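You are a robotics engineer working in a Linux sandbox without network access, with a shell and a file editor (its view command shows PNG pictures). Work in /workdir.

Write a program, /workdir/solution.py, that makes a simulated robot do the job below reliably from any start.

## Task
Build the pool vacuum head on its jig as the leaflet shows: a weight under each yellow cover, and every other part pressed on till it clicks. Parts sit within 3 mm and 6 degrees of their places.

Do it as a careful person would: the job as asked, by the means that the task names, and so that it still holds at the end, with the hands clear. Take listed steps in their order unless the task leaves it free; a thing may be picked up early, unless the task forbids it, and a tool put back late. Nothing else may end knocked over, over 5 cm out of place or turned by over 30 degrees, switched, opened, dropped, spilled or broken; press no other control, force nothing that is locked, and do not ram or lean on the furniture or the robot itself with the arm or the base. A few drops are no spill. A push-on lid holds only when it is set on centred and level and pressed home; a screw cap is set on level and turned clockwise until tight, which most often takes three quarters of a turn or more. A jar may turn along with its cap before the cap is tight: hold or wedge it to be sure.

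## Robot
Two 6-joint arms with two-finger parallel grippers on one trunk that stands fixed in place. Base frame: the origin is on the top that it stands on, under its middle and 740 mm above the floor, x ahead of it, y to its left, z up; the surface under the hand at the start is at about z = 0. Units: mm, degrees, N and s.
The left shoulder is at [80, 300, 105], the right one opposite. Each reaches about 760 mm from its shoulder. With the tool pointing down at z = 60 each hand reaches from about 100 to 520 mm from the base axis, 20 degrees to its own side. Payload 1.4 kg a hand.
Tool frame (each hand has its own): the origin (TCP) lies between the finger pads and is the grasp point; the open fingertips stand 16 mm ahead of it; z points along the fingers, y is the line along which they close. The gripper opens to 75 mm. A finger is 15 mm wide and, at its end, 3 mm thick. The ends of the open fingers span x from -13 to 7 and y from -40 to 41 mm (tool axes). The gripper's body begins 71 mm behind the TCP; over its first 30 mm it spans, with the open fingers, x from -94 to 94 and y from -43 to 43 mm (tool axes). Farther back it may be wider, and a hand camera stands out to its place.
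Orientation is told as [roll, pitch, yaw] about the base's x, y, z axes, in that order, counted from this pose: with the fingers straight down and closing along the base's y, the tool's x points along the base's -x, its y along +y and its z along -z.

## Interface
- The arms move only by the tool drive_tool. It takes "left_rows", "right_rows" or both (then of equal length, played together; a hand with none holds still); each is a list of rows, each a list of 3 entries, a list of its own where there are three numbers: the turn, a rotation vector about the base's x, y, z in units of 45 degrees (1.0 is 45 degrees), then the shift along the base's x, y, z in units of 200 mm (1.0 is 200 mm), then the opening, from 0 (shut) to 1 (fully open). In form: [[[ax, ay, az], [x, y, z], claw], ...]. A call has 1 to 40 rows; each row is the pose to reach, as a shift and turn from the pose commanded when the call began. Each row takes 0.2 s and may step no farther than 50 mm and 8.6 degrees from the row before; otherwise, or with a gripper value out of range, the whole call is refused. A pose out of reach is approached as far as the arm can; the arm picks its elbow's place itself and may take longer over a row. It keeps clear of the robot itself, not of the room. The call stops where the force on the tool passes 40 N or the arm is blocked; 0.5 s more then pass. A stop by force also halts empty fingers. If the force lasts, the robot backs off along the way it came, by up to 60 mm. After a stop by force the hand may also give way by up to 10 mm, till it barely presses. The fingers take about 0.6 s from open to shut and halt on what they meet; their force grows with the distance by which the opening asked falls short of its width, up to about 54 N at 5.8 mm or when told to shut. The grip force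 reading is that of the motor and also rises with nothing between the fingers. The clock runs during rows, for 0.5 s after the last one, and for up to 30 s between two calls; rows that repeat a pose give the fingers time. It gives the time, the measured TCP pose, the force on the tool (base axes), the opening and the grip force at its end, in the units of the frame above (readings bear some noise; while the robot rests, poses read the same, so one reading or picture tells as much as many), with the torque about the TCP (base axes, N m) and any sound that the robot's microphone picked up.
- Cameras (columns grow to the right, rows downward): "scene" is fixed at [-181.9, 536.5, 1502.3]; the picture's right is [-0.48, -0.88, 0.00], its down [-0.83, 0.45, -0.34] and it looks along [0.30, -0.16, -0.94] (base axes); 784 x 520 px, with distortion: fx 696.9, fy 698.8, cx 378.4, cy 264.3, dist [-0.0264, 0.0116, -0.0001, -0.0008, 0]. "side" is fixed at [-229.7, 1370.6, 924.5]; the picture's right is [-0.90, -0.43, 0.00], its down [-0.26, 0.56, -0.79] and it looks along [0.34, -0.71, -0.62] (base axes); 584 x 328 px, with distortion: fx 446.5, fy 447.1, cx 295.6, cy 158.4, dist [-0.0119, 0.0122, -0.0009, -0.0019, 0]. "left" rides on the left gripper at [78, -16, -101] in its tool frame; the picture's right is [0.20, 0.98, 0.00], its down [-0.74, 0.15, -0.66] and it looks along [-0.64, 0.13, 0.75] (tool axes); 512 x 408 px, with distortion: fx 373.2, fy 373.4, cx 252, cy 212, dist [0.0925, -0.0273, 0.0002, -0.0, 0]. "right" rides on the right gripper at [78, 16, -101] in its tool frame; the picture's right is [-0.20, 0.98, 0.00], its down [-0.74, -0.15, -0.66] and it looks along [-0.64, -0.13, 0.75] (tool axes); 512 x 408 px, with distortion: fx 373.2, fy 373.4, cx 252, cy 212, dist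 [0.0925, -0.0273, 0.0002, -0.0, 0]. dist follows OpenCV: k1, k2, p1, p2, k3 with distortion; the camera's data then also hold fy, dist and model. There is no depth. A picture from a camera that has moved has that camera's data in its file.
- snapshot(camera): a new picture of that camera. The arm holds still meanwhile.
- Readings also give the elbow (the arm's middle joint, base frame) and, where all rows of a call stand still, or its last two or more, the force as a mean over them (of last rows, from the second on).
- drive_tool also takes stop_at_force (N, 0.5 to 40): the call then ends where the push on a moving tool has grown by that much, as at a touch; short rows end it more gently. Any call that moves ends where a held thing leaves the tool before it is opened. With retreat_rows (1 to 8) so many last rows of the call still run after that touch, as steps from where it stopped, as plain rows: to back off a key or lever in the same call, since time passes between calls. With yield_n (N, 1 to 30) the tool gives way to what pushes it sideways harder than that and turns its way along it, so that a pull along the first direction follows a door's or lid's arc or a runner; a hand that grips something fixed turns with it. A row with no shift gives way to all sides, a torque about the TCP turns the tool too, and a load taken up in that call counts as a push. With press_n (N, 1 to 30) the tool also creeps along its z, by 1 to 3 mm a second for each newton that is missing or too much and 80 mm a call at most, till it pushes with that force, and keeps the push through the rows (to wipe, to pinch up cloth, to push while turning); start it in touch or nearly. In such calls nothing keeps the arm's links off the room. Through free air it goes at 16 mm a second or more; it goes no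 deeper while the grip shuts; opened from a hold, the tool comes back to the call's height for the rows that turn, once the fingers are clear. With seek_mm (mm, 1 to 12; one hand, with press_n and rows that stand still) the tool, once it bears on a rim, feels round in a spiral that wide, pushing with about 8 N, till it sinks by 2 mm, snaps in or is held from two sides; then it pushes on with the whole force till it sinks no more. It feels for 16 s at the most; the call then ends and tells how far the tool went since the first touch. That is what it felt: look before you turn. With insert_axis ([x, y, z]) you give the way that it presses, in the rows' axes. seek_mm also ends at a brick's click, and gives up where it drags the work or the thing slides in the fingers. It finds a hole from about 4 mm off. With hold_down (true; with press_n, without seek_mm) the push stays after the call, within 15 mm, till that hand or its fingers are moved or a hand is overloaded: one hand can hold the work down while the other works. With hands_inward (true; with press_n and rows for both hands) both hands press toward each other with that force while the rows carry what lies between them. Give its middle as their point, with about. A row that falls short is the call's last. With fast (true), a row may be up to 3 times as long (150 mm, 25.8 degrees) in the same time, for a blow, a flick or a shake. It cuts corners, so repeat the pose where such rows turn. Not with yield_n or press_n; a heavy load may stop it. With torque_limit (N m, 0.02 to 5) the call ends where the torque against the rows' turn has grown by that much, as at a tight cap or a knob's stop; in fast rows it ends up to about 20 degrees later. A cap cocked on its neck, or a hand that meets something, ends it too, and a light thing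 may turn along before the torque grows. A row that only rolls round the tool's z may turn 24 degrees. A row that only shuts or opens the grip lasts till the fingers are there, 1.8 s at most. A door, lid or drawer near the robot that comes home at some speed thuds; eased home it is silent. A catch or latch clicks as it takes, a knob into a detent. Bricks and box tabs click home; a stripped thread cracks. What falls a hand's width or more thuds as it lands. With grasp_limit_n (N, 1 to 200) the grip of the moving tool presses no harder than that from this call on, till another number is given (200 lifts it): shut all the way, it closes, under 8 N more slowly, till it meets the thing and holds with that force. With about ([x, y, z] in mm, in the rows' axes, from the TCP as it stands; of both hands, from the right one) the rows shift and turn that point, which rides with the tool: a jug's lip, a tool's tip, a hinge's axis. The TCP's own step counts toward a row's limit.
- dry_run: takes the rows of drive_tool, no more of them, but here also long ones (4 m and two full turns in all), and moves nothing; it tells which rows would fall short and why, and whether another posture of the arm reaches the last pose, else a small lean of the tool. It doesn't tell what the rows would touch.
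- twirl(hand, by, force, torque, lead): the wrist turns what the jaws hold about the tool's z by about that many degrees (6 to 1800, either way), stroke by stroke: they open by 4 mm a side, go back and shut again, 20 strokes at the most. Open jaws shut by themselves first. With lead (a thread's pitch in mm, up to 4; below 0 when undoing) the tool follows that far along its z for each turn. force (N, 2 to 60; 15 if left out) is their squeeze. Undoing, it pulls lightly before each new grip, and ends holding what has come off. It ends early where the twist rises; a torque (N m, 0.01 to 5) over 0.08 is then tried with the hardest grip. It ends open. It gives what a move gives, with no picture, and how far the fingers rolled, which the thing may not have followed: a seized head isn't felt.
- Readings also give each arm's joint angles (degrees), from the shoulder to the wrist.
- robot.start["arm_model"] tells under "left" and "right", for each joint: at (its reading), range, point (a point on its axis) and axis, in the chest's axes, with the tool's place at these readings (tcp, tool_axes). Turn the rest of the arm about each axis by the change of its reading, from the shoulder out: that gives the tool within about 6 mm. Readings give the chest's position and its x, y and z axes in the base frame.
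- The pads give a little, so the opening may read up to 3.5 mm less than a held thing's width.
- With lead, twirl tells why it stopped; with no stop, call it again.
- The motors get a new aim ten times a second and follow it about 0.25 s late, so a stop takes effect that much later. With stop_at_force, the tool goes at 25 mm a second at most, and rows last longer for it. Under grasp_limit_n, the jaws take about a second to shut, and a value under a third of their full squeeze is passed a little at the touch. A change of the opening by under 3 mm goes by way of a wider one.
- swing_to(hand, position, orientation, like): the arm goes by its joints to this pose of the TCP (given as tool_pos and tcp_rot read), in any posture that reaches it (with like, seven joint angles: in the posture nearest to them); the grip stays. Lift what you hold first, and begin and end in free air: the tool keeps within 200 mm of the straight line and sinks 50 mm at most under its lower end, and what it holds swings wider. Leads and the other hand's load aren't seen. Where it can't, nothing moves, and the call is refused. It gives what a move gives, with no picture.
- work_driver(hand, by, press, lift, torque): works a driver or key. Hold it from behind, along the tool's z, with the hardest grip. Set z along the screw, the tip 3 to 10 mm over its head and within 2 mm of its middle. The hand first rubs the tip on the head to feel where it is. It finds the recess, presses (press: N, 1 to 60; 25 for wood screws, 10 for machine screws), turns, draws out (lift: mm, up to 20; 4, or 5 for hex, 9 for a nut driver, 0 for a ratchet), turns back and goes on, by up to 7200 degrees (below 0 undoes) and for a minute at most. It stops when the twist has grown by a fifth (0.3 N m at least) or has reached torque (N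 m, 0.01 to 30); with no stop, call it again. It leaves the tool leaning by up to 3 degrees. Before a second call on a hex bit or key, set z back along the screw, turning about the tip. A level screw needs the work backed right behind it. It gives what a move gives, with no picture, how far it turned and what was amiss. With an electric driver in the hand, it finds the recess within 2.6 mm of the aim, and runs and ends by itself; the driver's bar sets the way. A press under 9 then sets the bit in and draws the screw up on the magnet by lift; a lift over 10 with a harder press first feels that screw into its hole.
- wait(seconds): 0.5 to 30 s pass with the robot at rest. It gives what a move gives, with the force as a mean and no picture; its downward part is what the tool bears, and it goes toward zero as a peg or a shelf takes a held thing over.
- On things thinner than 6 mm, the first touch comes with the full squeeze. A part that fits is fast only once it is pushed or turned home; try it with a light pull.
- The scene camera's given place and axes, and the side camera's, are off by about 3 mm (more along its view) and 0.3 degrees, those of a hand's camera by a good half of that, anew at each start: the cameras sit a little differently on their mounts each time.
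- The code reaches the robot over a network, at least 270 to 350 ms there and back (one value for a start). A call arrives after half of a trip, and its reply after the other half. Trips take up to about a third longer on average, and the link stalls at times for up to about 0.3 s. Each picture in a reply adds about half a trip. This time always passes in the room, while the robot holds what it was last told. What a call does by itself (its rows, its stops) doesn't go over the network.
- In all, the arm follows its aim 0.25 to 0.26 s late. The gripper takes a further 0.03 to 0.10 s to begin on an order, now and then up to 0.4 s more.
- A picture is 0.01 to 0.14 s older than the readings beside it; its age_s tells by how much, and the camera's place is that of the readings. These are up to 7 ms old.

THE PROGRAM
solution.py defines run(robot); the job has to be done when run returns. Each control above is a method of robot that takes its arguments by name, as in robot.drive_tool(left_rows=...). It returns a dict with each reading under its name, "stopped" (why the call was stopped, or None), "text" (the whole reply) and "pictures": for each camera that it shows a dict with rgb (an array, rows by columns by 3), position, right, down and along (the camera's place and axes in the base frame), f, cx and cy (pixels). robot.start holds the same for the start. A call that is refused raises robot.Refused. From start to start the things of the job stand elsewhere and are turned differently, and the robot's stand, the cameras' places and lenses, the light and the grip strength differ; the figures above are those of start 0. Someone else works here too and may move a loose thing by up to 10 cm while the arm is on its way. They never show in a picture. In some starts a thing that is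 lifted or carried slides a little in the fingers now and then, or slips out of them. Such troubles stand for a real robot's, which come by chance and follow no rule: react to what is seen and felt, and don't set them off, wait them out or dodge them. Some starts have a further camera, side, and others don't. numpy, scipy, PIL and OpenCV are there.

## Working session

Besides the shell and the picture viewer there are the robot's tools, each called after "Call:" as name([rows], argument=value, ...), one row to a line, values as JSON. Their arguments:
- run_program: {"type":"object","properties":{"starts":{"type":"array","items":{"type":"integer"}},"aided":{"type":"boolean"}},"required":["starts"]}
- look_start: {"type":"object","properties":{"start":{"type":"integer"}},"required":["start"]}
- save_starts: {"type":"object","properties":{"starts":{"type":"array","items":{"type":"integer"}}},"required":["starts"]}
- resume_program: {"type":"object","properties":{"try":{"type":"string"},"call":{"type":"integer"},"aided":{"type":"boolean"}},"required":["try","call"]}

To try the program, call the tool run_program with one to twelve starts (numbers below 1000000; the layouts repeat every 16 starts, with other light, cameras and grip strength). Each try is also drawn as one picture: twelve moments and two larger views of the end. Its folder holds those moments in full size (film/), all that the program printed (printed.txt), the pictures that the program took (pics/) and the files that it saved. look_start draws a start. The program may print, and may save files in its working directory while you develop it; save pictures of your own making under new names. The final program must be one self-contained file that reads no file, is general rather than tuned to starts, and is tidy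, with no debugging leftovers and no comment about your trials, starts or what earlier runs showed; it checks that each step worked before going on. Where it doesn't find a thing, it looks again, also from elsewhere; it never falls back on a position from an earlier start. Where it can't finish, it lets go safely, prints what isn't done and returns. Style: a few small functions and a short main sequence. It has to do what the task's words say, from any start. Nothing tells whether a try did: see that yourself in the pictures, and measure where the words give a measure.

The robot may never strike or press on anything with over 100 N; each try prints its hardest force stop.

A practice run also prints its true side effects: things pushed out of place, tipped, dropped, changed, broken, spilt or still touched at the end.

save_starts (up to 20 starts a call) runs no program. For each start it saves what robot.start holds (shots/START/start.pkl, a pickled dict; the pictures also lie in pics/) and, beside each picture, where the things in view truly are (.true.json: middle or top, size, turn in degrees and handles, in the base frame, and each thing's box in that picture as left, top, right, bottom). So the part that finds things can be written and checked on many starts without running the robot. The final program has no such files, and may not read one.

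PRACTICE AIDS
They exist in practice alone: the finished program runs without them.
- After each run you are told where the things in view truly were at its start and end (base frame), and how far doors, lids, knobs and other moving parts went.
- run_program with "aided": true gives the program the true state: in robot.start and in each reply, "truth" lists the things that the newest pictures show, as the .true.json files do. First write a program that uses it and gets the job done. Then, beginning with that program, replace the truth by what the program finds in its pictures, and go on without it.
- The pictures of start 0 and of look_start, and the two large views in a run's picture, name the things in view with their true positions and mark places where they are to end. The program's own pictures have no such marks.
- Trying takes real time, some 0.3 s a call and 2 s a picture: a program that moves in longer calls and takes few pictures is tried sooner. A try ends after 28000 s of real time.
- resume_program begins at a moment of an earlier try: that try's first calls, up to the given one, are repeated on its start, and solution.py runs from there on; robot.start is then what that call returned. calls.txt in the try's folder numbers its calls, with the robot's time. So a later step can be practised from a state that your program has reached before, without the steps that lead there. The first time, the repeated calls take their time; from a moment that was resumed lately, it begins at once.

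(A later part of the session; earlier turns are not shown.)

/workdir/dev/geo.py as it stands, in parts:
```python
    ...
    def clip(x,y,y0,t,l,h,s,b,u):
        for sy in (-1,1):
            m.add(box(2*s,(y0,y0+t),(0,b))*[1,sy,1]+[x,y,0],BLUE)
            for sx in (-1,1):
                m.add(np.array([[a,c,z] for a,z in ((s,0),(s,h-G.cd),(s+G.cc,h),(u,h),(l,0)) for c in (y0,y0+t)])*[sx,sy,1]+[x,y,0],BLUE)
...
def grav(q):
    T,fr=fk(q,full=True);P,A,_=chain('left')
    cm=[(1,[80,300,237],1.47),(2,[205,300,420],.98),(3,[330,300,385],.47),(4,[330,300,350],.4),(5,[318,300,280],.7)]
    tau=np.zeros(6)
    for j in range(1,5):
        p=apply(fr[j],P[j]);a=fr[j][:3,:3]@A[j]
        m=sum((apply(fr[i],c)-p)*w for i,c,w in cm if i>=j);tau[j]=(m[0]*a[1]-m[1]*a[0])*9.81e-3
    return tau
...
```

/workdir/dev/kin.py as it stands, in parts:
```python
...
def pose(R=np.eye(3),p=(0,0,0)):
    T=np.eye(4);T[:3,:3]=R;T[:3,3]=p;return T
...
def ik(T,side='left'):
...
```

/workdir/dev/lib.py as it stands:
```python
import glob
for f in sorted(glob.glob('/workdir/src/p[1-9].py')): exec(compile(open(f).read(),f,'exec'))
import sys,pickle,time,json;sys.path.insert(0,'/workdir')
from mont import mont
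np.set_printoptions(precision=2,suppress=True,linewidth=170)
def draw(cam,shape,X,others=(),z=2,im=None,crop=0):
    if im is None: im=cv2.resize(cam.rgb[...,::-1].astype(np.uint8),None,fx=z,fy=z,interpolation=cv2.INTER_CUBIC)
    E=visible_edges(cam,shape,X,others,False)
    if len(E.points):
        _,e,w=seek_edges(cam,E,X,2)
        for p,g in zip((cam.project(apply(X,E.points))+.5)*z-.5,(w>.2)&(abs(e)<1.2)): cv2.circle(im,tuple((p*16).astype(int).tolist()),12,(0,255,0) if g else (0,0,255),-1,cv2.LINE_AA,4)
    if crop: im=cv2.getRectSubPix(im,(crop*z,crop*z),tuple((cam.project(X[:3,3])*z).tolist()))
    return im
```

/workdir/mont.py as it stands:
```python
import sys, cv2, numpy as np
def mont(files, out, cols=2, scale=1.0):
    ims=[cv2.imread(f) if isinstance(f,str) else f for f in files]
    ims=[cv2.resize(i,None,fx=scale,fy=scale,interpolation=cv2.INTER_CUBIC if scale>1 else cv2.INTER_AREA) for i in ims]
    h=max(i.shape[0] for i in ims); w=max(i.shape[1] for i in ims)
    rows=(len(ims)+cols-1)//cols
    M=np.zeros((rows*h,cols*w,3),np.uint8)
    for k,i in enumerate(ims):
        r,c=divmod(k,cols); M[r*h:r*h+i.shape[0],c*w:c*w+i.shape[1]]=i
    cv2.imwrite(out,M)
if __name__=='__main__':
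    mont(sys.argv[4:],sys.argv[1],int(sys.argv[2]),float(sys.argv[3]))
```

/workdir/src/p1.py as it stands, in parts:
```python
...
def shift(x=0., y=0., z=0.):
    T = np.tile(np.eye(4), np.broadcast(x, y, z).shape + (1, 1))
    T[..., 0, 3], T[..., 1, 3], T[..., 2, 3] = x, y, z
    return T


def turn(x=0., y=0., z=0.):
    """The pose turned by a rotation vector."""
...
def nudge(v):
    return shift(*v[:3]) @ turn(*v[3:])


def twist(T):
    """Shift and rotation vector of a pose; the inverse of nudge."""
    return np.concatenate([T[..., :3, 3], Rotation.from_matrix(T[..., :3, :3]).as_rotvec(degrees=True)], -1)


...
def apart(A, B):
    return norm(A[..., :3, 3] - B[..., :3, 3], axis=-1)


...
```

View /workdir/v/a.png

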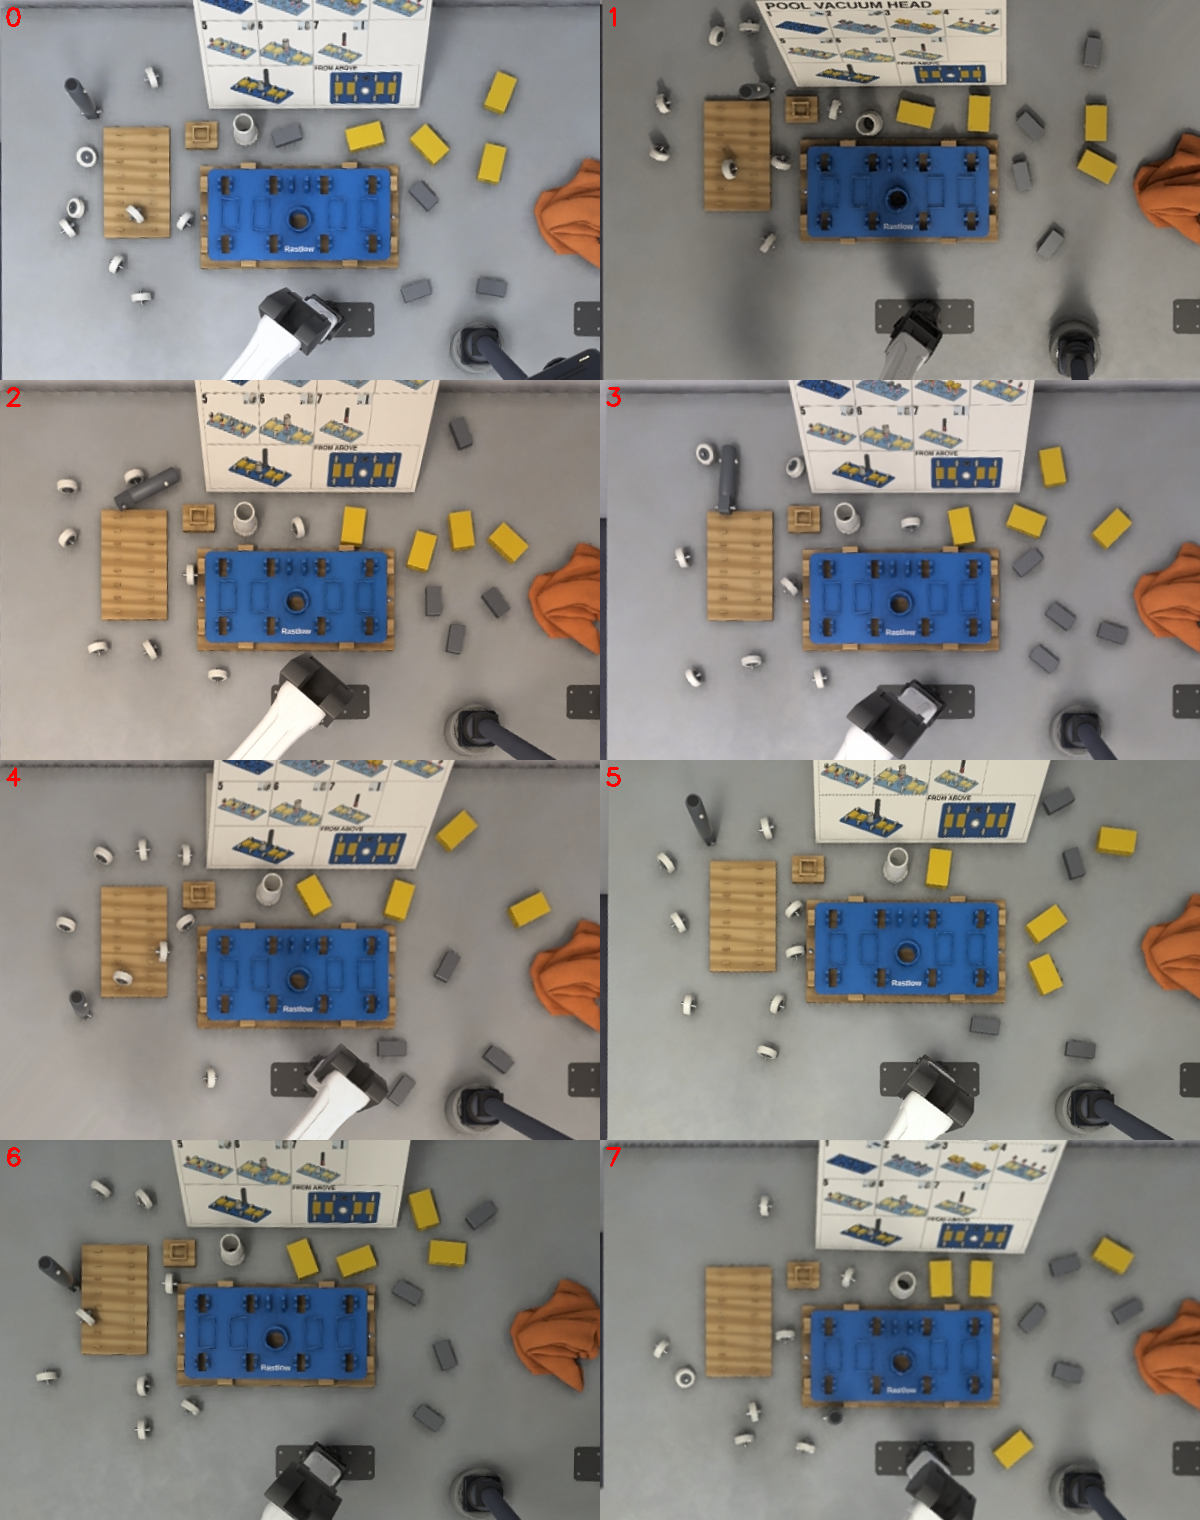

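View /workdir/v/b.png

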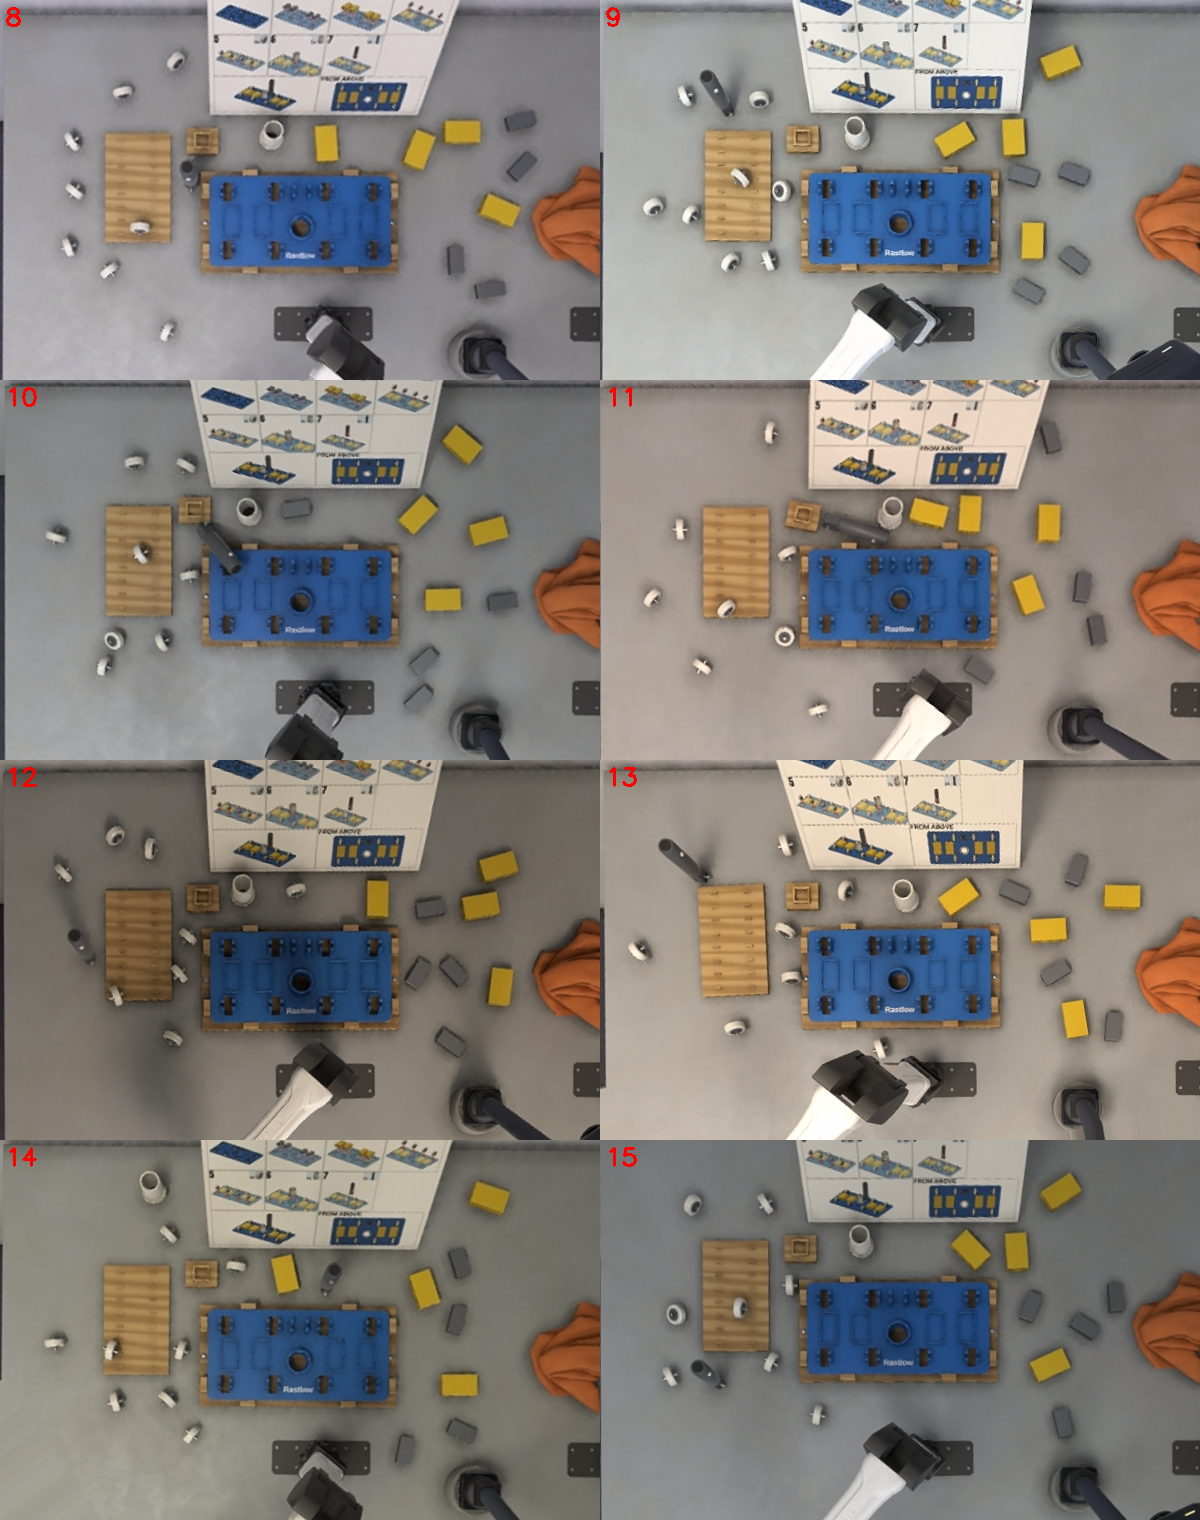

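```bash
cd /workdir; cat > t13.py <<'E'
import sys;sys.path.insert(0,'dev')
from kin import *
import pickle,glob
for s in range(16,32):
    lg=pickle.load(open(glob.glob(f'runs/01[01]_start{s}/log.pkl')[0],'rb'))[0]
    print(s,ik(lg['read'])-ik(lg['cmd']),lg['read'][:3,3]-lg['cmd'][:3,3],lg['q']-ik(lg['read']))
E
python3 t13.py; ls runs/004_start6; head -c 1500 runs/004_start6/printed.txt; grep -n "snap" -B6 -A2 runs/008_start0/out.txt | tail -22 | cut -c1-150; grep -n "snap" -B7 -A1 runs/007_start0/out.txt | cut -c1-150
```

```text
16 [-0.06  0.31 -0.93  0.62 -0.35 -0.22] [-0.18  0.68  2.4 ] [ 0.06 -0.   -0.05  0.06  0.05  0.02]
17 [ 0.31  0.23  0.23 -0.46  0.05 -0.07] [ 0.02  2.58 -2.1 ] [-0.01 -0.02 -0.02 -0.06  0.05  0.07]
18 [-0.12 -0.13 -0.04  0.17 -0.05  0.06] [ 0.22 -1.02  0.8 ] [-0.08 -0.06  0.15 -0.09 -0.05 -0.06]
19 [-0.25 -0.86  1.2  -0.53 -0.57 -0.53] [ 1.82 -2.12 -0.5 ] [-0.05  0.07 -0.08  0.11  0.07  0.03]
20 [ 0.11  0.12 -0.62  0.4  -0.35 -0.07] [0.92 1.48 2.2 ] [-0.01 -0.01  0.03 -0.02  0.05 -0.03]
21 [ 0.22 -0.31  0.33 -0.22 -0.11 -0.72] [1.32 0.58 0.5 ] [-0.02  0.02 -0.02 -0.    0.01 -0.08]
22 [-0.07 -0.14  0.26 -0.02 -0.47 -0.39] [ 1.02 -0.12 -0.6 ] [ 0.07  0.04  0.06 -0.1   0.07  0.09]
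23 [ 0.29  0.14 -0.4   0.26  0.27  0.24] [0.72 1.28 1.  ] [ 0.01 -0.13  0.11 -0.08 -0.07  0.06]
24 [ 0.1  -0.44  0.47  0.08  0.02  0.17] [ 2.32 -0.92  0.  ] [-0.   -0.05  0.05 -0.1  -0.02  0.03]
25 [-0.18 -0.21  0.24 -0.03 -0.66 -0.23] [ 1.02 -0.22  0.  ] [-0.02  0.02 -0.03  0.01  0.06  0.03]
26 [-0.26  0.12 -0.03  0.11 -0.26 -0.38] [-0.78 -1.12 -0.8 ] [ 0.06 -0.01  0.15 -0.13  0.06 -0.02]
27 [-0.16 -0.26  0.28 -0.32 -0.31 -0.29] [-0.28 -0.32  0.6 ] [ 0.06 -0.04  0.03  0.    0.01 -0.01]
28 [ 0.59  0.07 -0.26  0.39  0.38  0.41] [2.72 2.08 0.4 ] [ 0.01 -0.06 -0.03  0.09  0.02 -0.01]
29 [-0.14  0.02 -0.21  0.29  0.05 -0.36] [-0.48 -1.42  0.6 ] [ 0.04  0.09 -0.08  0.09 -0.05  0.06]
30 [-0.38 -0.36  0.56 -0.2  -0.22 -0.31] [-0.38 -2.62 -0.6 ] [-0.02 -0.03  0.06 -0.02  0.02  0.01]
31 [-0.17 -1.06  1.79 -0.82 -0.35 -0.22] [ 2.52 -2.52 -2.2 ] [-0.03  0.07 -0.07 -0.    0.05 -0.08]
calls.txt
film
film.png
log.pkl
pics
printed.txt
solution.py
1.4 cmd [300. 300. 150.] read [302.7, 298.3, 149.5] [-0.1, 0.1, 0.1] F [5.0, -1.0, 2.7] gap 75.2  
3.5 cmd [326.32 246.39  88.42] read [326.5, 246.2, 88.5] [-5.6, 27.1, 33.7] F [-4.8, -1.3, -0.3] gap 75.2  
5.2 cmd [297.04 301.68  87.83] read [296.8, 302.8, 86.5] [-3.2, 18.9, 44.4] F [6.7, 1.2, 0.5] gap 75.2  
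6.9 cmd [298.35 277.91  91.66] read [298.8, 278.6, 90.7] [-2.8, 11.6, 34.8] F [3.1, 1.3, 0.8] gap 75.2  
8.8 cmd [274.91 301.05 134.27] read [276.9, 299.9, 132.8] [-3.3, 10.7, 18.5] F [-1.8, -1.2, -1.9] gap 75.2  
10.7 cmd [311.69 226.78 103.09] read [310.8, 226.2, 102.2] [3.5, 11.3, 19.0] F [-6.6, 1.0, -1.6] gap 75.2  
13.2 cmd [307.2  183.81 115.46] read [307.0, 183.8, 114.3] [6.8, 4.3, -20.4] F [3.5, -1.9, 0.8] gap 75.2  
15.9 cmd [268.37 316.42  78.86] read [268.7, 314.0, 79.2] [-5.6, 37.3, -61.2] F [-3.9, 0.7, 0.9] gap 75.2  
18.4 cmd [288.28 255.22  78.89] read [288.1, 253.2, 80.3] [6.4, 31.4, -96.4] F [2.7, -3.2, 0.1] gap 75.2  
20.5 cmd [230.95 314.85  77.69] read [234.9, 314.1, 79.4] [2.6, 25.4, -75.2] F [0.1, -0.8, -2.8] gap 75.2  
22.4 cmd [278.21 384.87 166.43] read [279.2, 385.9, 166.0] [4.1, 17.9, -85.2] F [-1.6, -1.2, -2.8] gap 75.2  
24.0 cmd [301.85 401.96 133.08] read [301.8, 402.7, 134.4] [1.0, 6.4, -84.9] F [-3.7, -1.0, -2.3] gap 75.2  
25.9 cmd [254.75 451.69 122.59] read [254.9, 453.2, 123.6] [0.9, 8.1, -63.6] F [4.0, 0.8, 2.1] gap 75.2  
27.8 cmd [266.02 468.05  95.62] read [267.1, 467.9, 97.1] [-4.9, 19.5, -84.7] F [-2.3, 0.7, 0.0] gap 75.2  
30.78-  fit cuff_held 0.65 1581 [ 0.11 -0.65  0.04] [-0.01 -0.14 -0.1 ]
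79-  REL [ 0.62  0.51 20.29] [-0.02 -0.24  0.21]
80-90.9 cmd [253.03 345.8   93.73] read [253.1, 346.1, 93.8] [-1.7, 2.1, 2.4] F [-0.3, 0.1, -0.7] gap 37.2  
81-92.4 cmd [253.02 345.82  88.73] read [251.6, 345.3, 89.2] [-1.8, 2.5, 2.4] F [0.0, 0.3, 0.7] gap 37.2  
82-93.8 cmd [253.   345.83  83.72] read [251.7, 345.4, 83.9] [-1.8, 2.4, 2.4] F [0.0, 0.1, 0.2] gap 37.2  
83-95.3 cmd [252.99 345.84  80.72] read [251.3, 345.7, 81.4] [-1.8, 2.5, 2.5] F [-1.2, -0.1, 1.4] gap 37.2  
84:96.7 cmd [252.98 345.85  77.72] read [251.1, 345.8, 78.8] [-1.7, 2.4, 2.6] F [0.4, 1.3, 0.7] gap 37.2  {'heard': 'snap'}
85-98.2 cmd [252.98 345.85  75.72] read [251.9, 345.3, 78.3] [-1.7, 2.6, 2.5] F [1.3, 0.5, 9.8] gap 37.2  
86-99.6 cmd [252.97 345.86  73.72] read [251.8, 345.3, 77.9] [-1.7, 2.6, 2.5] F [5.2, 1.7, 18.0] gap 37.2  
68-  REL [ 0.39 -0.23  7.43] [ 0.01 -0.03  0.08]
69-77.5 cmd [264.37 275.13  55.45] read [264.4, 276.0, 54.8] [-1.8, 3.2, 2.3] F [1.6, 0.1, -0.4] gap 41.9  
70-78.5 cmd [264.35 274.43  55.97] read [264.0, 275.8, 55.8] [-1.8, 3.2, 2.3] F [1.9, 0.9, -0.7] gap 41.9  
71-79.6 cmd [264.65 273.89  55.7 ] read [264.4, 274.8, 55.6] [-1.8, 3.1, 2.1] F [2.0, -0.1, -0.1] gap 41.9  
72-81.0 cmd [264.36 275.14  51.45] read [264.0, 275.4, 51.3] [-1.8, 3.1, 2.2] F [0.7, 0.0, 1.6] gap 41.9  
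73-82.5 cmd [264.35 275.14  49.45] read [264.8, 275.3, 49.4] [-1.8, 3.0, 2.2] F [-1.7, -0.1, 1.3] gap 41.9  
74-83.9 cmd [264.34 275.14  47.45] read [264.5, 275.4, 48.0] [-1.8, 3.1, 2.3] F [-0.3, -0.3, 1.9] gap 41.9  
75:85.4 cmd [264.33 275.15  45.44] read [264.8, 275.1, 46.6] [-1.7, 3.0, 2.2] F [2.2, -0.4, 6.1] gap 41.9  {'heard': 'snap'}
76-86.8 cmd [264.32 275.15  43.44] read [264.9, 276.0, 46.4] [-1.7, 2.9, 2.3] F [4.8, -1.4, 11.3] gap 41.9  
```

```bash
cd /workdir; cat > src/p5.py <<'E'


# ---------------------------------------------------------------- the arm

BASE = shift(60, 300, 105)
LIMITS = np.array([[-148, -88, 22, -88, 2, -118], [173, 118, 175, 88, 178, 118]])
FLANGE = shift(-44, 0, -166.3) @ DOWN
MOUNT = nudge([77.7, -16.2, -100.8, -34.3, -27.97, 74.69])
MASSES = (1.47, [0, 0, 132]), (.98, [125, 0, 51]), (.47, [5, 0, -44]), (.4, [5, 0, -5]), (.7, [-7, 0, -75])
GIVE = .05, .06, .6, .6  # degrees that joints two to five bend under 1 N m


class Setback(Exception):
    """A step that did not work, and may be tried again."""


def links(q):
    """Frames of the upper arm, forearm, wrist, knuckle, hand and tool at these joint angles."""
    q = np.moveaxis(q, -1, 0)
    upper = BASE @ turn(z=-q[0]) @ shift(x=20) @ turn(y=q[1])
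    fore = upper @ shift(z=264) @ turn(y=q[2] - 90)
    wrist = fore @ shift(245, 0, 60) @ turn(y=q[3] - 90)
    knuckle = wrist @ shift(z=-74) @ turn(x=q[4] - 90)
    hand = knuckle @ turn(z=q[5])
    return upper, fore, wrist, knuckle, hand, hand @ FLANGE


def forward(q):
    return links(q)[-1]


def inverse(T):
    """Joint angles for a tool pose. Out of reach, the elbow comes out straight, beyond its limit."""
    hand = inv(BASE) @ T @ inv(FLANGE)
    x, y, z = np.moveaxis(hand[..., :3, 3], -1, 0)
    azimuth = np.arctan2(y, x)
    R = turn(z=-np.degrees(azimuth)) @ hand
    pitch = np.arctan2(R[..., 0, 2], R[..., 2, 2])
    out, up = np.hypot(x, y) - 20 + 74 * np.sin(pitch), z + 74 * np.cos(pitch)
    upper, fore = 264, np.hypot(245, 60)
    bend = np.arccos(np.clip((out ** 2 + up ** 2 - upper ** 2 - fore ** 2) / (2 * upper * fore), -1, 1))
    shoulder = np.arctan2(out, up) - np.arctan2(fore * np.sin(bend), upper + fore * np.cos(bend))
    elbow = bend + np.arctan2(60, 245)
    return np.degrees(np.stack([-azimuth, shoulder, elbow, pitch - shoulder - elbow + np.pi,
                                np.arccos(np.clip(R[..., 1, 2], -1, 1)), np.arctan2(R[..., 1, 0], R[..., 1, 1])], -1))


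def leeway(q):
    return np.minimum(q - LIMITS[0], LIMITS[1] - q).min(-1)


def sag(q):
    """How far the joints bend under the arm's weight, unseen by the motors."""
    frames, bends = links(q), np.zeros(q.shape)
    for joint, give in enumerate(GIVE):
        frame = frames[joint]
        moment = sum(mass * ((link @ [*at, 1])[..., :3] - frame[..., :3, 3]) for link, (mass, at) in zip(frames[joint:], MASSES[joint:]))
        bends[..., joint + 1] = give * 9.81e-3 * np.cross(moment, frame[..., :3, 0 if joint == 3 else 1])[..., 2]
    return bends


def between(postures, step):
    """Postures along straight joint moves, no more than a step apart."""
    return np.concatenate([np.linspace(a, b, int(abs(b - a).max() / step) + 2)[1:] for a, b in zip(postures, postures[1:])])


class Calibration:
    """Errors of the arm's stand (6), of its joints (5) and of the hand camera's mount (6)."""
    USUAL = np.array([0, 0, 0, 0, .7, 0, 0, 0, -2.4, 0, 0, 0, 0, 0, 0, 0, 0])
    SPREAD = np.array([10, 10, 2, .5, .5, 2, .5, .5, 1.5, 2, 2, 1.3, 1.3, 1.3, .15, .15, .15])

    def __init__(self, errors=USUAL):
        self.stand = BASE @ nudge(errors[:6]) @ inv(BASE)
        self.offsets = np.r_[0, errors[6:11]]
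        self.mount = nudge(errors[11:]) @ MOUNT

    def tool(self, q):
        return self.stand @ forward(q + self.offsets + sag(q))

    def joints(self, T):
        q = inverse(inv(self.stand) @ T)
        return q - self.offsets - sag(q)

    @classmethod
    def solve(cls, sights):
        """From pairs of joint readings and the camera's true pose."""
        joints, cameras = map(np.array, zip(*sights))

        def misfit(errors):
            trial = cls(errors)
            misses = twist(inv(trial.tool(joints)) @ cameras @ inv(trial.mount)) / [.5, .5, .5, .18, .18, .18]
            return np.r_[misses.ravel(), (errors - cls.USUAL) / cls.SPREAD]
        return cls(least_squares(misfit, cls.USUAL, loss='soft_l1').x)
E
cat > dev/exp.py <<'E'
exec(open('/workdir/dev/lib.py').read())
def read(r):
    a,b,c=r['left_tcp_rot'];return shift(*r['left_tool_pos'])@turn(z=c)@turn(y=b)@turn(x=a)@DOWN
def run(robot):
    cmd=read(robot.start);log=[]
    def go(qs,tag):
        nonlocal cmd
        T=forward(np.array(qs));rows=[[(twist(t@inv(cmd))[3:]/45).tolist(),((t[:3,3]-cmd[:3,3])/200).tolist(),1] for t in T]
        r=robot.drive_tool(left_rows=rows);cmd=T[-1];q=inverse(read(r));log.append((tag,qs[-1],q,r['time']));return q
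    q0=inverse(shift(300,330,120)@DOWN);qc=inverse(cmd)
    go(between([qc,q0],2.5),'a')
    for k in range(2): go([q0],'hold')
    for j in (0,1,2):
      for s in (1,2,3,4,5,6,5,4,3,2,1,0,-1,-2):
        q=q0.copy();q[j]+=s*.15;go([q],'j%d'%j)
    for z in range(118,90,-2): go([inverse(shift(300,330,z)@DOWN)],'down')
    rng=np.random.default_rng(0);qc=log[-1][1]
    for k in range(8):
        qt=inverse(shift(*([300,330,100]+rng.uniform(-1,1,3)*[40,40,10]))@DOWN);q=go(between([qc,qt],2.5),'far');qc=qt
        for i in range(4): qc=qc+(qt-q);q=go([qc],'int');log[-1]+=(qt,)
    pickle.dump(log,open('log.pkl','wb'))
E
python3 - <<'E'
exec(open('/workdir/dev/lib.py').read())
import sys;sys.path.insert(0,'/workdir/dev');import geo
q=np.array([[20,30,100,60,80,30.],[-50,60,60,20,100,-60]])
print(abs(forward(q)[1]-geo.fk(q[1])).max(),inverse(forward(q)),sag(q),geo.GIVE*geo.grav(q[1]),abs(MOUNT-geo.MOUNT).max(),sag(q[0]))
E
```

```text
2.2737367544323206e-13 [[ 20.  30. 100.  60.  80.  30.]
 [-50.  60.  60.  20. 100. -60.]] [[ 0.    0.44  0.27 -0.16  0.07  0.  ]
 [ 0.    0.67  0.36  0.6  -0.06  0.  ]] [ 0.    0.67  0.36  0.6  -0.06  0.  ] 0.1999999999999993 [ 0.    0.44  0.27 -0.16  0.07  0.  ]
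```

Call:
run_program(starts=[28,31])

```text
start 28: the program ran to its end; ended at 114 s after 99 calls; force stops 0; side effects: none; picture: runs/012_start28/film.png
truly, at the start (base frame, mm): steel weight middle [133.0, 48.0, 7.0], turned -36.0 degrees; steel weight middle [277.0, 41.0, 7.0], turned 133.0 degrees; steel weight middle [404.0, 89.0, 7.0], turned -171.0 degrees; steel weight middle [273.0, 113.0, 7.0], turned 58.0 degrees; vacuum wheel middle [550.0, 719.0, 18.0], turned 36.0 degrees; vacuum wheel middle [145.0, 606.0, 18.0], turned -27.0 degrees; vacuum wheel middle [524.0, 649.0, 18.0], turned 79.0 degrees; vacuum wheel middle [439.0, 358.0, 18.0], turned -169.0 degrees; vacuum wheel middle [476.0, 823.0, 18.0], turned 134.0 degrees; vacuum wheel middle [228.0, 717.0, 27.0], turned -68.0 degrees; vacuum wheel middle [347.0, 575.0, 18.0], turned 142.0 degrees; vacuum wheel middle [274.0, 592.0, 18.0], turned 132.0 degrees; weight cover middle [487.0, -47.0, 9.0], turned -164.0 degrees; weight cover middle [423.0, 195.0, 9.0], turned -91.0 degrees; weight cover middle [246.0, -50.0, 9.0], turned 83.0 degrees; weight cover middle [408.0, -11.0, 9.0], turned -171.0 degrees
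truly, at the end (base frame, mm): steel weight middle [133.0, 48.0, 7.0], turned -36.0 degrees; steel weight middle [277.0, 41.0, 7.0], turned 133.0 degrees; steel weight middle [404.0, 89.0, 7.0], turned -171.0 degrees; steel weight middle [273.0, 113.0, 7.0], turned 58.0 degrees; vacuum wheel middle [550.0, 719.0, 18.0], turned 36.0 degrees; vacuum wheel middle [145.0, 606.0, 18.0], turned -27.0 degrees; vacuum wheel middle [524.0, 649.0, 18.0], turned 79.0 degrees; vacuum wheel middle [439.0, 358.0, 18.0], turned -169.0 degrees; vacuum wheel middle [476.0, 823.0, 18.0], turned 134.0 degrees; vacuum wheel middle [228.0, 717.0, 27.0], turned -68.0 degrees; vacuum wheel middle [347.0, 575.0, 18.0], turned 142.0 degrees; vacuum wheel middle [274.0, 592.0, 18.0], turned 132.0 degrees; weight cover middle [487.0, -47.0, 9.0], turned -164.0 degrees; weight cover middle [423.0, 195.0, 9.0], turned -91.0 degrees; weight cover middle [246.0, -50.0, 9.0], turned 83.0 degrees; weight cover middle [408.0, -11.0, 9.0], turned -171.0 degrees

start 31: the program ran to its end; ended at 113 s after 99 calls; force stops 0; side effects: none; picture: runs/012_start31/film.png
truly, at the start (base frame, mm): steel weight middle [321.0, -23.0, 7.0], turned -33.0 degrees; steel weight middle [380.0, -85.0, 7.0], turned 94.0 degrees; steel weight middle [361.0, 85.0, 7.0], turned -111.0 degrees; steel weight middle [129.0, 22.0, 7.0], turned 103.0 degrees; vacuum wheel middle [346.0, 789.0, 14.0], turned 134.0 degrees; vacuum wheel middle [354.0, 662.0, 27.0], turned 77.0 degrees; vacuum wheel middle [564.0, 613.0, 18.0], turned 121.0 degrees; vacuum wheel middle [145.0, 511.0, 18.0], turned -102.0 degrees; vacuum wheel middle [402.0, 565.0, 18.0], turned -90.0 degrees; vacuum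 wheel middle [250.0, 602.0, 18.0], turned -119.0 degrees; vacuum wheel middle [562.0, 757.0, 18.0], turned 53.0 degrees; vacuum wheel middle [222.0, 803.0, 18.0], turned -67.0 degrees; weight cover middle [473.0, 205.0, 9.0], turned -46.0 degrees; weight cover middle [244.0, 48.0, 9.0], turned -156.0 degrees; weight cover middle [470.0, 114.0, 9.0], turned -86.0 degrees; weight cover middle [589.0, 25.0, 9.0], turned 33.0 degrees
truly, at the end (base frame, mm): steel weight middle [321.0, -23.0, 7.0], turned -33.0 degrees; steel weight middle [380.0, -85.0, 7.0], turned 94.0 degrees; steel weight middle [361.0, 85.0, 7.0], turned -111.0 degrees; steel weight middle [129.0, 22.0, 7.0], turned 103.0 degrees; vacuum wheel middle [343.0, 828.0, 14.0], turned 93.0 degrees; vacuum wheel middle [354.0, 662.0, 27.0], turned 77.0 degrees; vacuum wheel middle [564.0, 613.0, 18.0], turned 121.0 degrees; vacuum wheel middle [145.0, 511.0, 18.0], turned -102.0 degrees; vacuum wheel middle [402.0, 565.0, 18.0], turned -90.0 degrees; vacuum wheel middle [250.0, 602.0, 18.0], turned -119.0 degrees; vacuum wheel middle [562.0, 757.0, 18.0], turned 53.0 degrees; vacuum wheel middle [222.0, 803.0, 18.0], turned -67.0 degrees; weight cover middle [473.0, 205.0, 9.0], turned -46.0 degrees; weight cover middle [244.0, 48.0, 9.0], turned -156.0 degrees; weight cover middle [470.0, 114.0, 9.0], turned -86.0 degrees; weight cover middle [589.0, 25.0, 9.0], turned 33.0 degrees
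```

```bash
cd /workdir; python3 - <<'E'
exec(open('/workdir/dev/lib.py').read())
for s in (28,31):
    L=pickle.load(open(f'runs/012_start{s}/log.pkl','rb'));q0=L[0][1]
    print(s);[print(e[0],e[2]-e[1]) for e in L[:3]]
    for j in range(3):
        E=[e for e in L if e[0]=='j%d'%j];print('cmd',np.array([e[1][j]-q0[j] for e in E]));print('got',np.array([e[2][j]-q0[j] for e in E]))
    E=[e for e in L if e[0]=='down'];D=np.array([forward(e[2])[:3,3]-forward(e[1])[:3,3] for e in E]);print(D.T)
    print(np.array([apart(forward(e[2]),forward(e[4] if len(e)>4 else e[1])) for e in L if e[0] in('far','int')]).reshape(-1,5).T)
    print(np.array([e[2]-e[1] for e in L if e[0]=='far']))
E
```

```text
28
a [ 0.22 -0.16  0.03  0.13  0.    0.52]
hold [ 0.23 -0.09 -0.02  0.21  0.01  0.13]
hold [ 0.23 -0.07 -0.07  0.24  0.01  0.13]
cmd [ 0.15  0.3   0.45  0.6   0.75  0.9   0.75  0.6   0.45  0.3   0.15  0.   -0.15 -0.3 ]
got [ 0.28  0.47  0.45  0.68  0.68  0.81  0.81  0.71  0.71  0.49  0.38  0.17  0.   -0.1 ]
cmd [ 0.15  0.3   0.45  0.6   0.75  0.9   0.75  0.6   0.45  0.3   0.15  0.   -0.15 -0.3 ]
got [ 0.14  0.13  0.3   0.43  0.43  0.85  0.87  0.82  0.83  0.47  0.17  0.13 -0.02 -0.41]
cmd [ 0.15  0.3   0.45  0.6   0.75  0.9   0.75  0.6   0.45  0.3   0.15  0.   -0.15 -0.3 ]
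got [ 0.17  0.5   0.7   1.03  0.94  0.8   0.38  0.39  0.06 -0.01  0.34  0.19 -0.1  -0.22]
[[-0.6 -1.  -0.  -0.4 -0.8 -0.8 -0.7 -0.6 -0.4 -0.6 -0.4 -0.4  0.4  0.2]
 [-0.1  0.1  0.5 -0.3 -0.  -0.4 -0.4 -0.5 -0.4 -0.3 -0.5 -0.8 -0.8 -0.4]
 [ 0.2  0.2  0.6  0.   0.4  1.6  1.4  0.6  0.2  0.6  1.1  0.7  1.1  0.5]]
[[1.24 1.31 0.89 1.92 1.51 2.88 0.58 1.19]
 [0.92 1.11 0.92 1.46 0.63 0.68 0.42 0.92]
 [1.55 0.81 0.44 0.75 0.75 1.7  1.08 1.07]
 [0.71 0.8  1.03 0.41 0.57 0.79 1.24 0.5 ]
 [0.68 0.68 1.1  1.04 0.71 1.48 0.45 0.39]]
[[-0.12 -0.35  0.28 -0.03 -0.1  -0.02]
 [ 0.13  0.05 -0.14 -0.15  0.15  0.13]
 [ 0.02  0.25 -0.07 -0.    0.13  0.02]
 [-0.19 -0.11  0.23 -0.06  0.21 -0.19]
 [-0.27  0.27 -0.21  0.04 -0.1  -0.37]
 [ 0.3  -0.33  0.25  0.36  0.16  0.4 ]
 [-0.13  0.02  0.06  0.04 -0.19 -0.33]
 [ 0.14  0.4  -0.22 -0.01  0.23  0.34]]
31
a [ 0.12 -0.1   0.14  0.05  0.01  0.02]
hold [ 0.08 -0.11  0.2   0.02 -0.09 -0.02]
hold [ 0.08 -0.11  0.2   0.02 -0.09 -0.02]
cmd [ 0.15  0.3   0.45  0.6   0.75  0.9   0.75  0.6   0.45  0.3   0.15  0.   -0.15 -0.3 ]
got [ 0.08  0.27  0.34  0.38  0.64  0.79  0.81  0.56  0.56  0.37  0.37  0.18 -0.04 -0.07]
cmd [ 0.15  0.3   0.45  0.6   0.75  0.9   0.75  0.6   0.45  0.3   0.15  0.   -0.15 -0.3 ]
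got [ 0.16  0.25  0.39  0.53  0.53  0.97  0.97  1.05  0.59  0.4   0.25  0.33 -0.11 -0.11]
cmd [ 0.15  0.3   0.45  0.6   0.75  0.9   0.75  0.6   0.45  0.3   0.15  0.   -0.15 -0.3 ]
got [-0.33 -0.11  0.46  0.52  0.76  0.73  0.53  0.71  0.64  0.37  0.04  0.02 -0.26 -0.22]
[[-0.  -0.5 -1.  -1.2 -0.9 -1.5 -1.4 -0.3 -0.7 -1.1 -0.3 -0.3 -0.3 -1. ]
 [ 1.   0.9  1.   0.9  0.7  0.1  0.1  0.   0.7  0.7  0.3  0.3 -0.2 -0.1]
 [ 0.6  0.3  0.3 -0.8  0.6 -0.2 -0.6  0.2  0.2  1.2  0.6  0.   0.1  0.3]]
[[1.76 1.6  1.07 1.39 2.08 1.32 1.61 1.41]
 [1.11 0.65 0.69 1.09 0.83 0.61 1.17 1.31]
 [1.12 0.94 0.54 0.65 1.15 1.06 0.82 1.18]
 [0.13 0.81 0.52 0.29 0.64 0.57 0.97 0.97]
 [0.3  0.33 0.95 0.35 0.57 0.76 0.51 0.61]]
[[ 0.2  -0.28  0.01  0.08 -0.11  0.1 ]
 [ 0.06  0.24 -0.18 -0.18  0.08  0.26]
 [ 0.06 -0.24  0.32 -0.1   0.1  -0.24]
 [-0.18 -0.11  0.12  0.09  0.02 -0.08]
 [-0.08 -0.35  0.75 -0.5  -0.1  -0.28]
 [ 0.14  0.44 -0.3   0.03  0.14  0.24]
 [-0.32 -0.24 -0.06  0.23 -0.31 -0.62]
 [ 0.14 -0.38  0.57 -0.41  0.16  0.34]]
```

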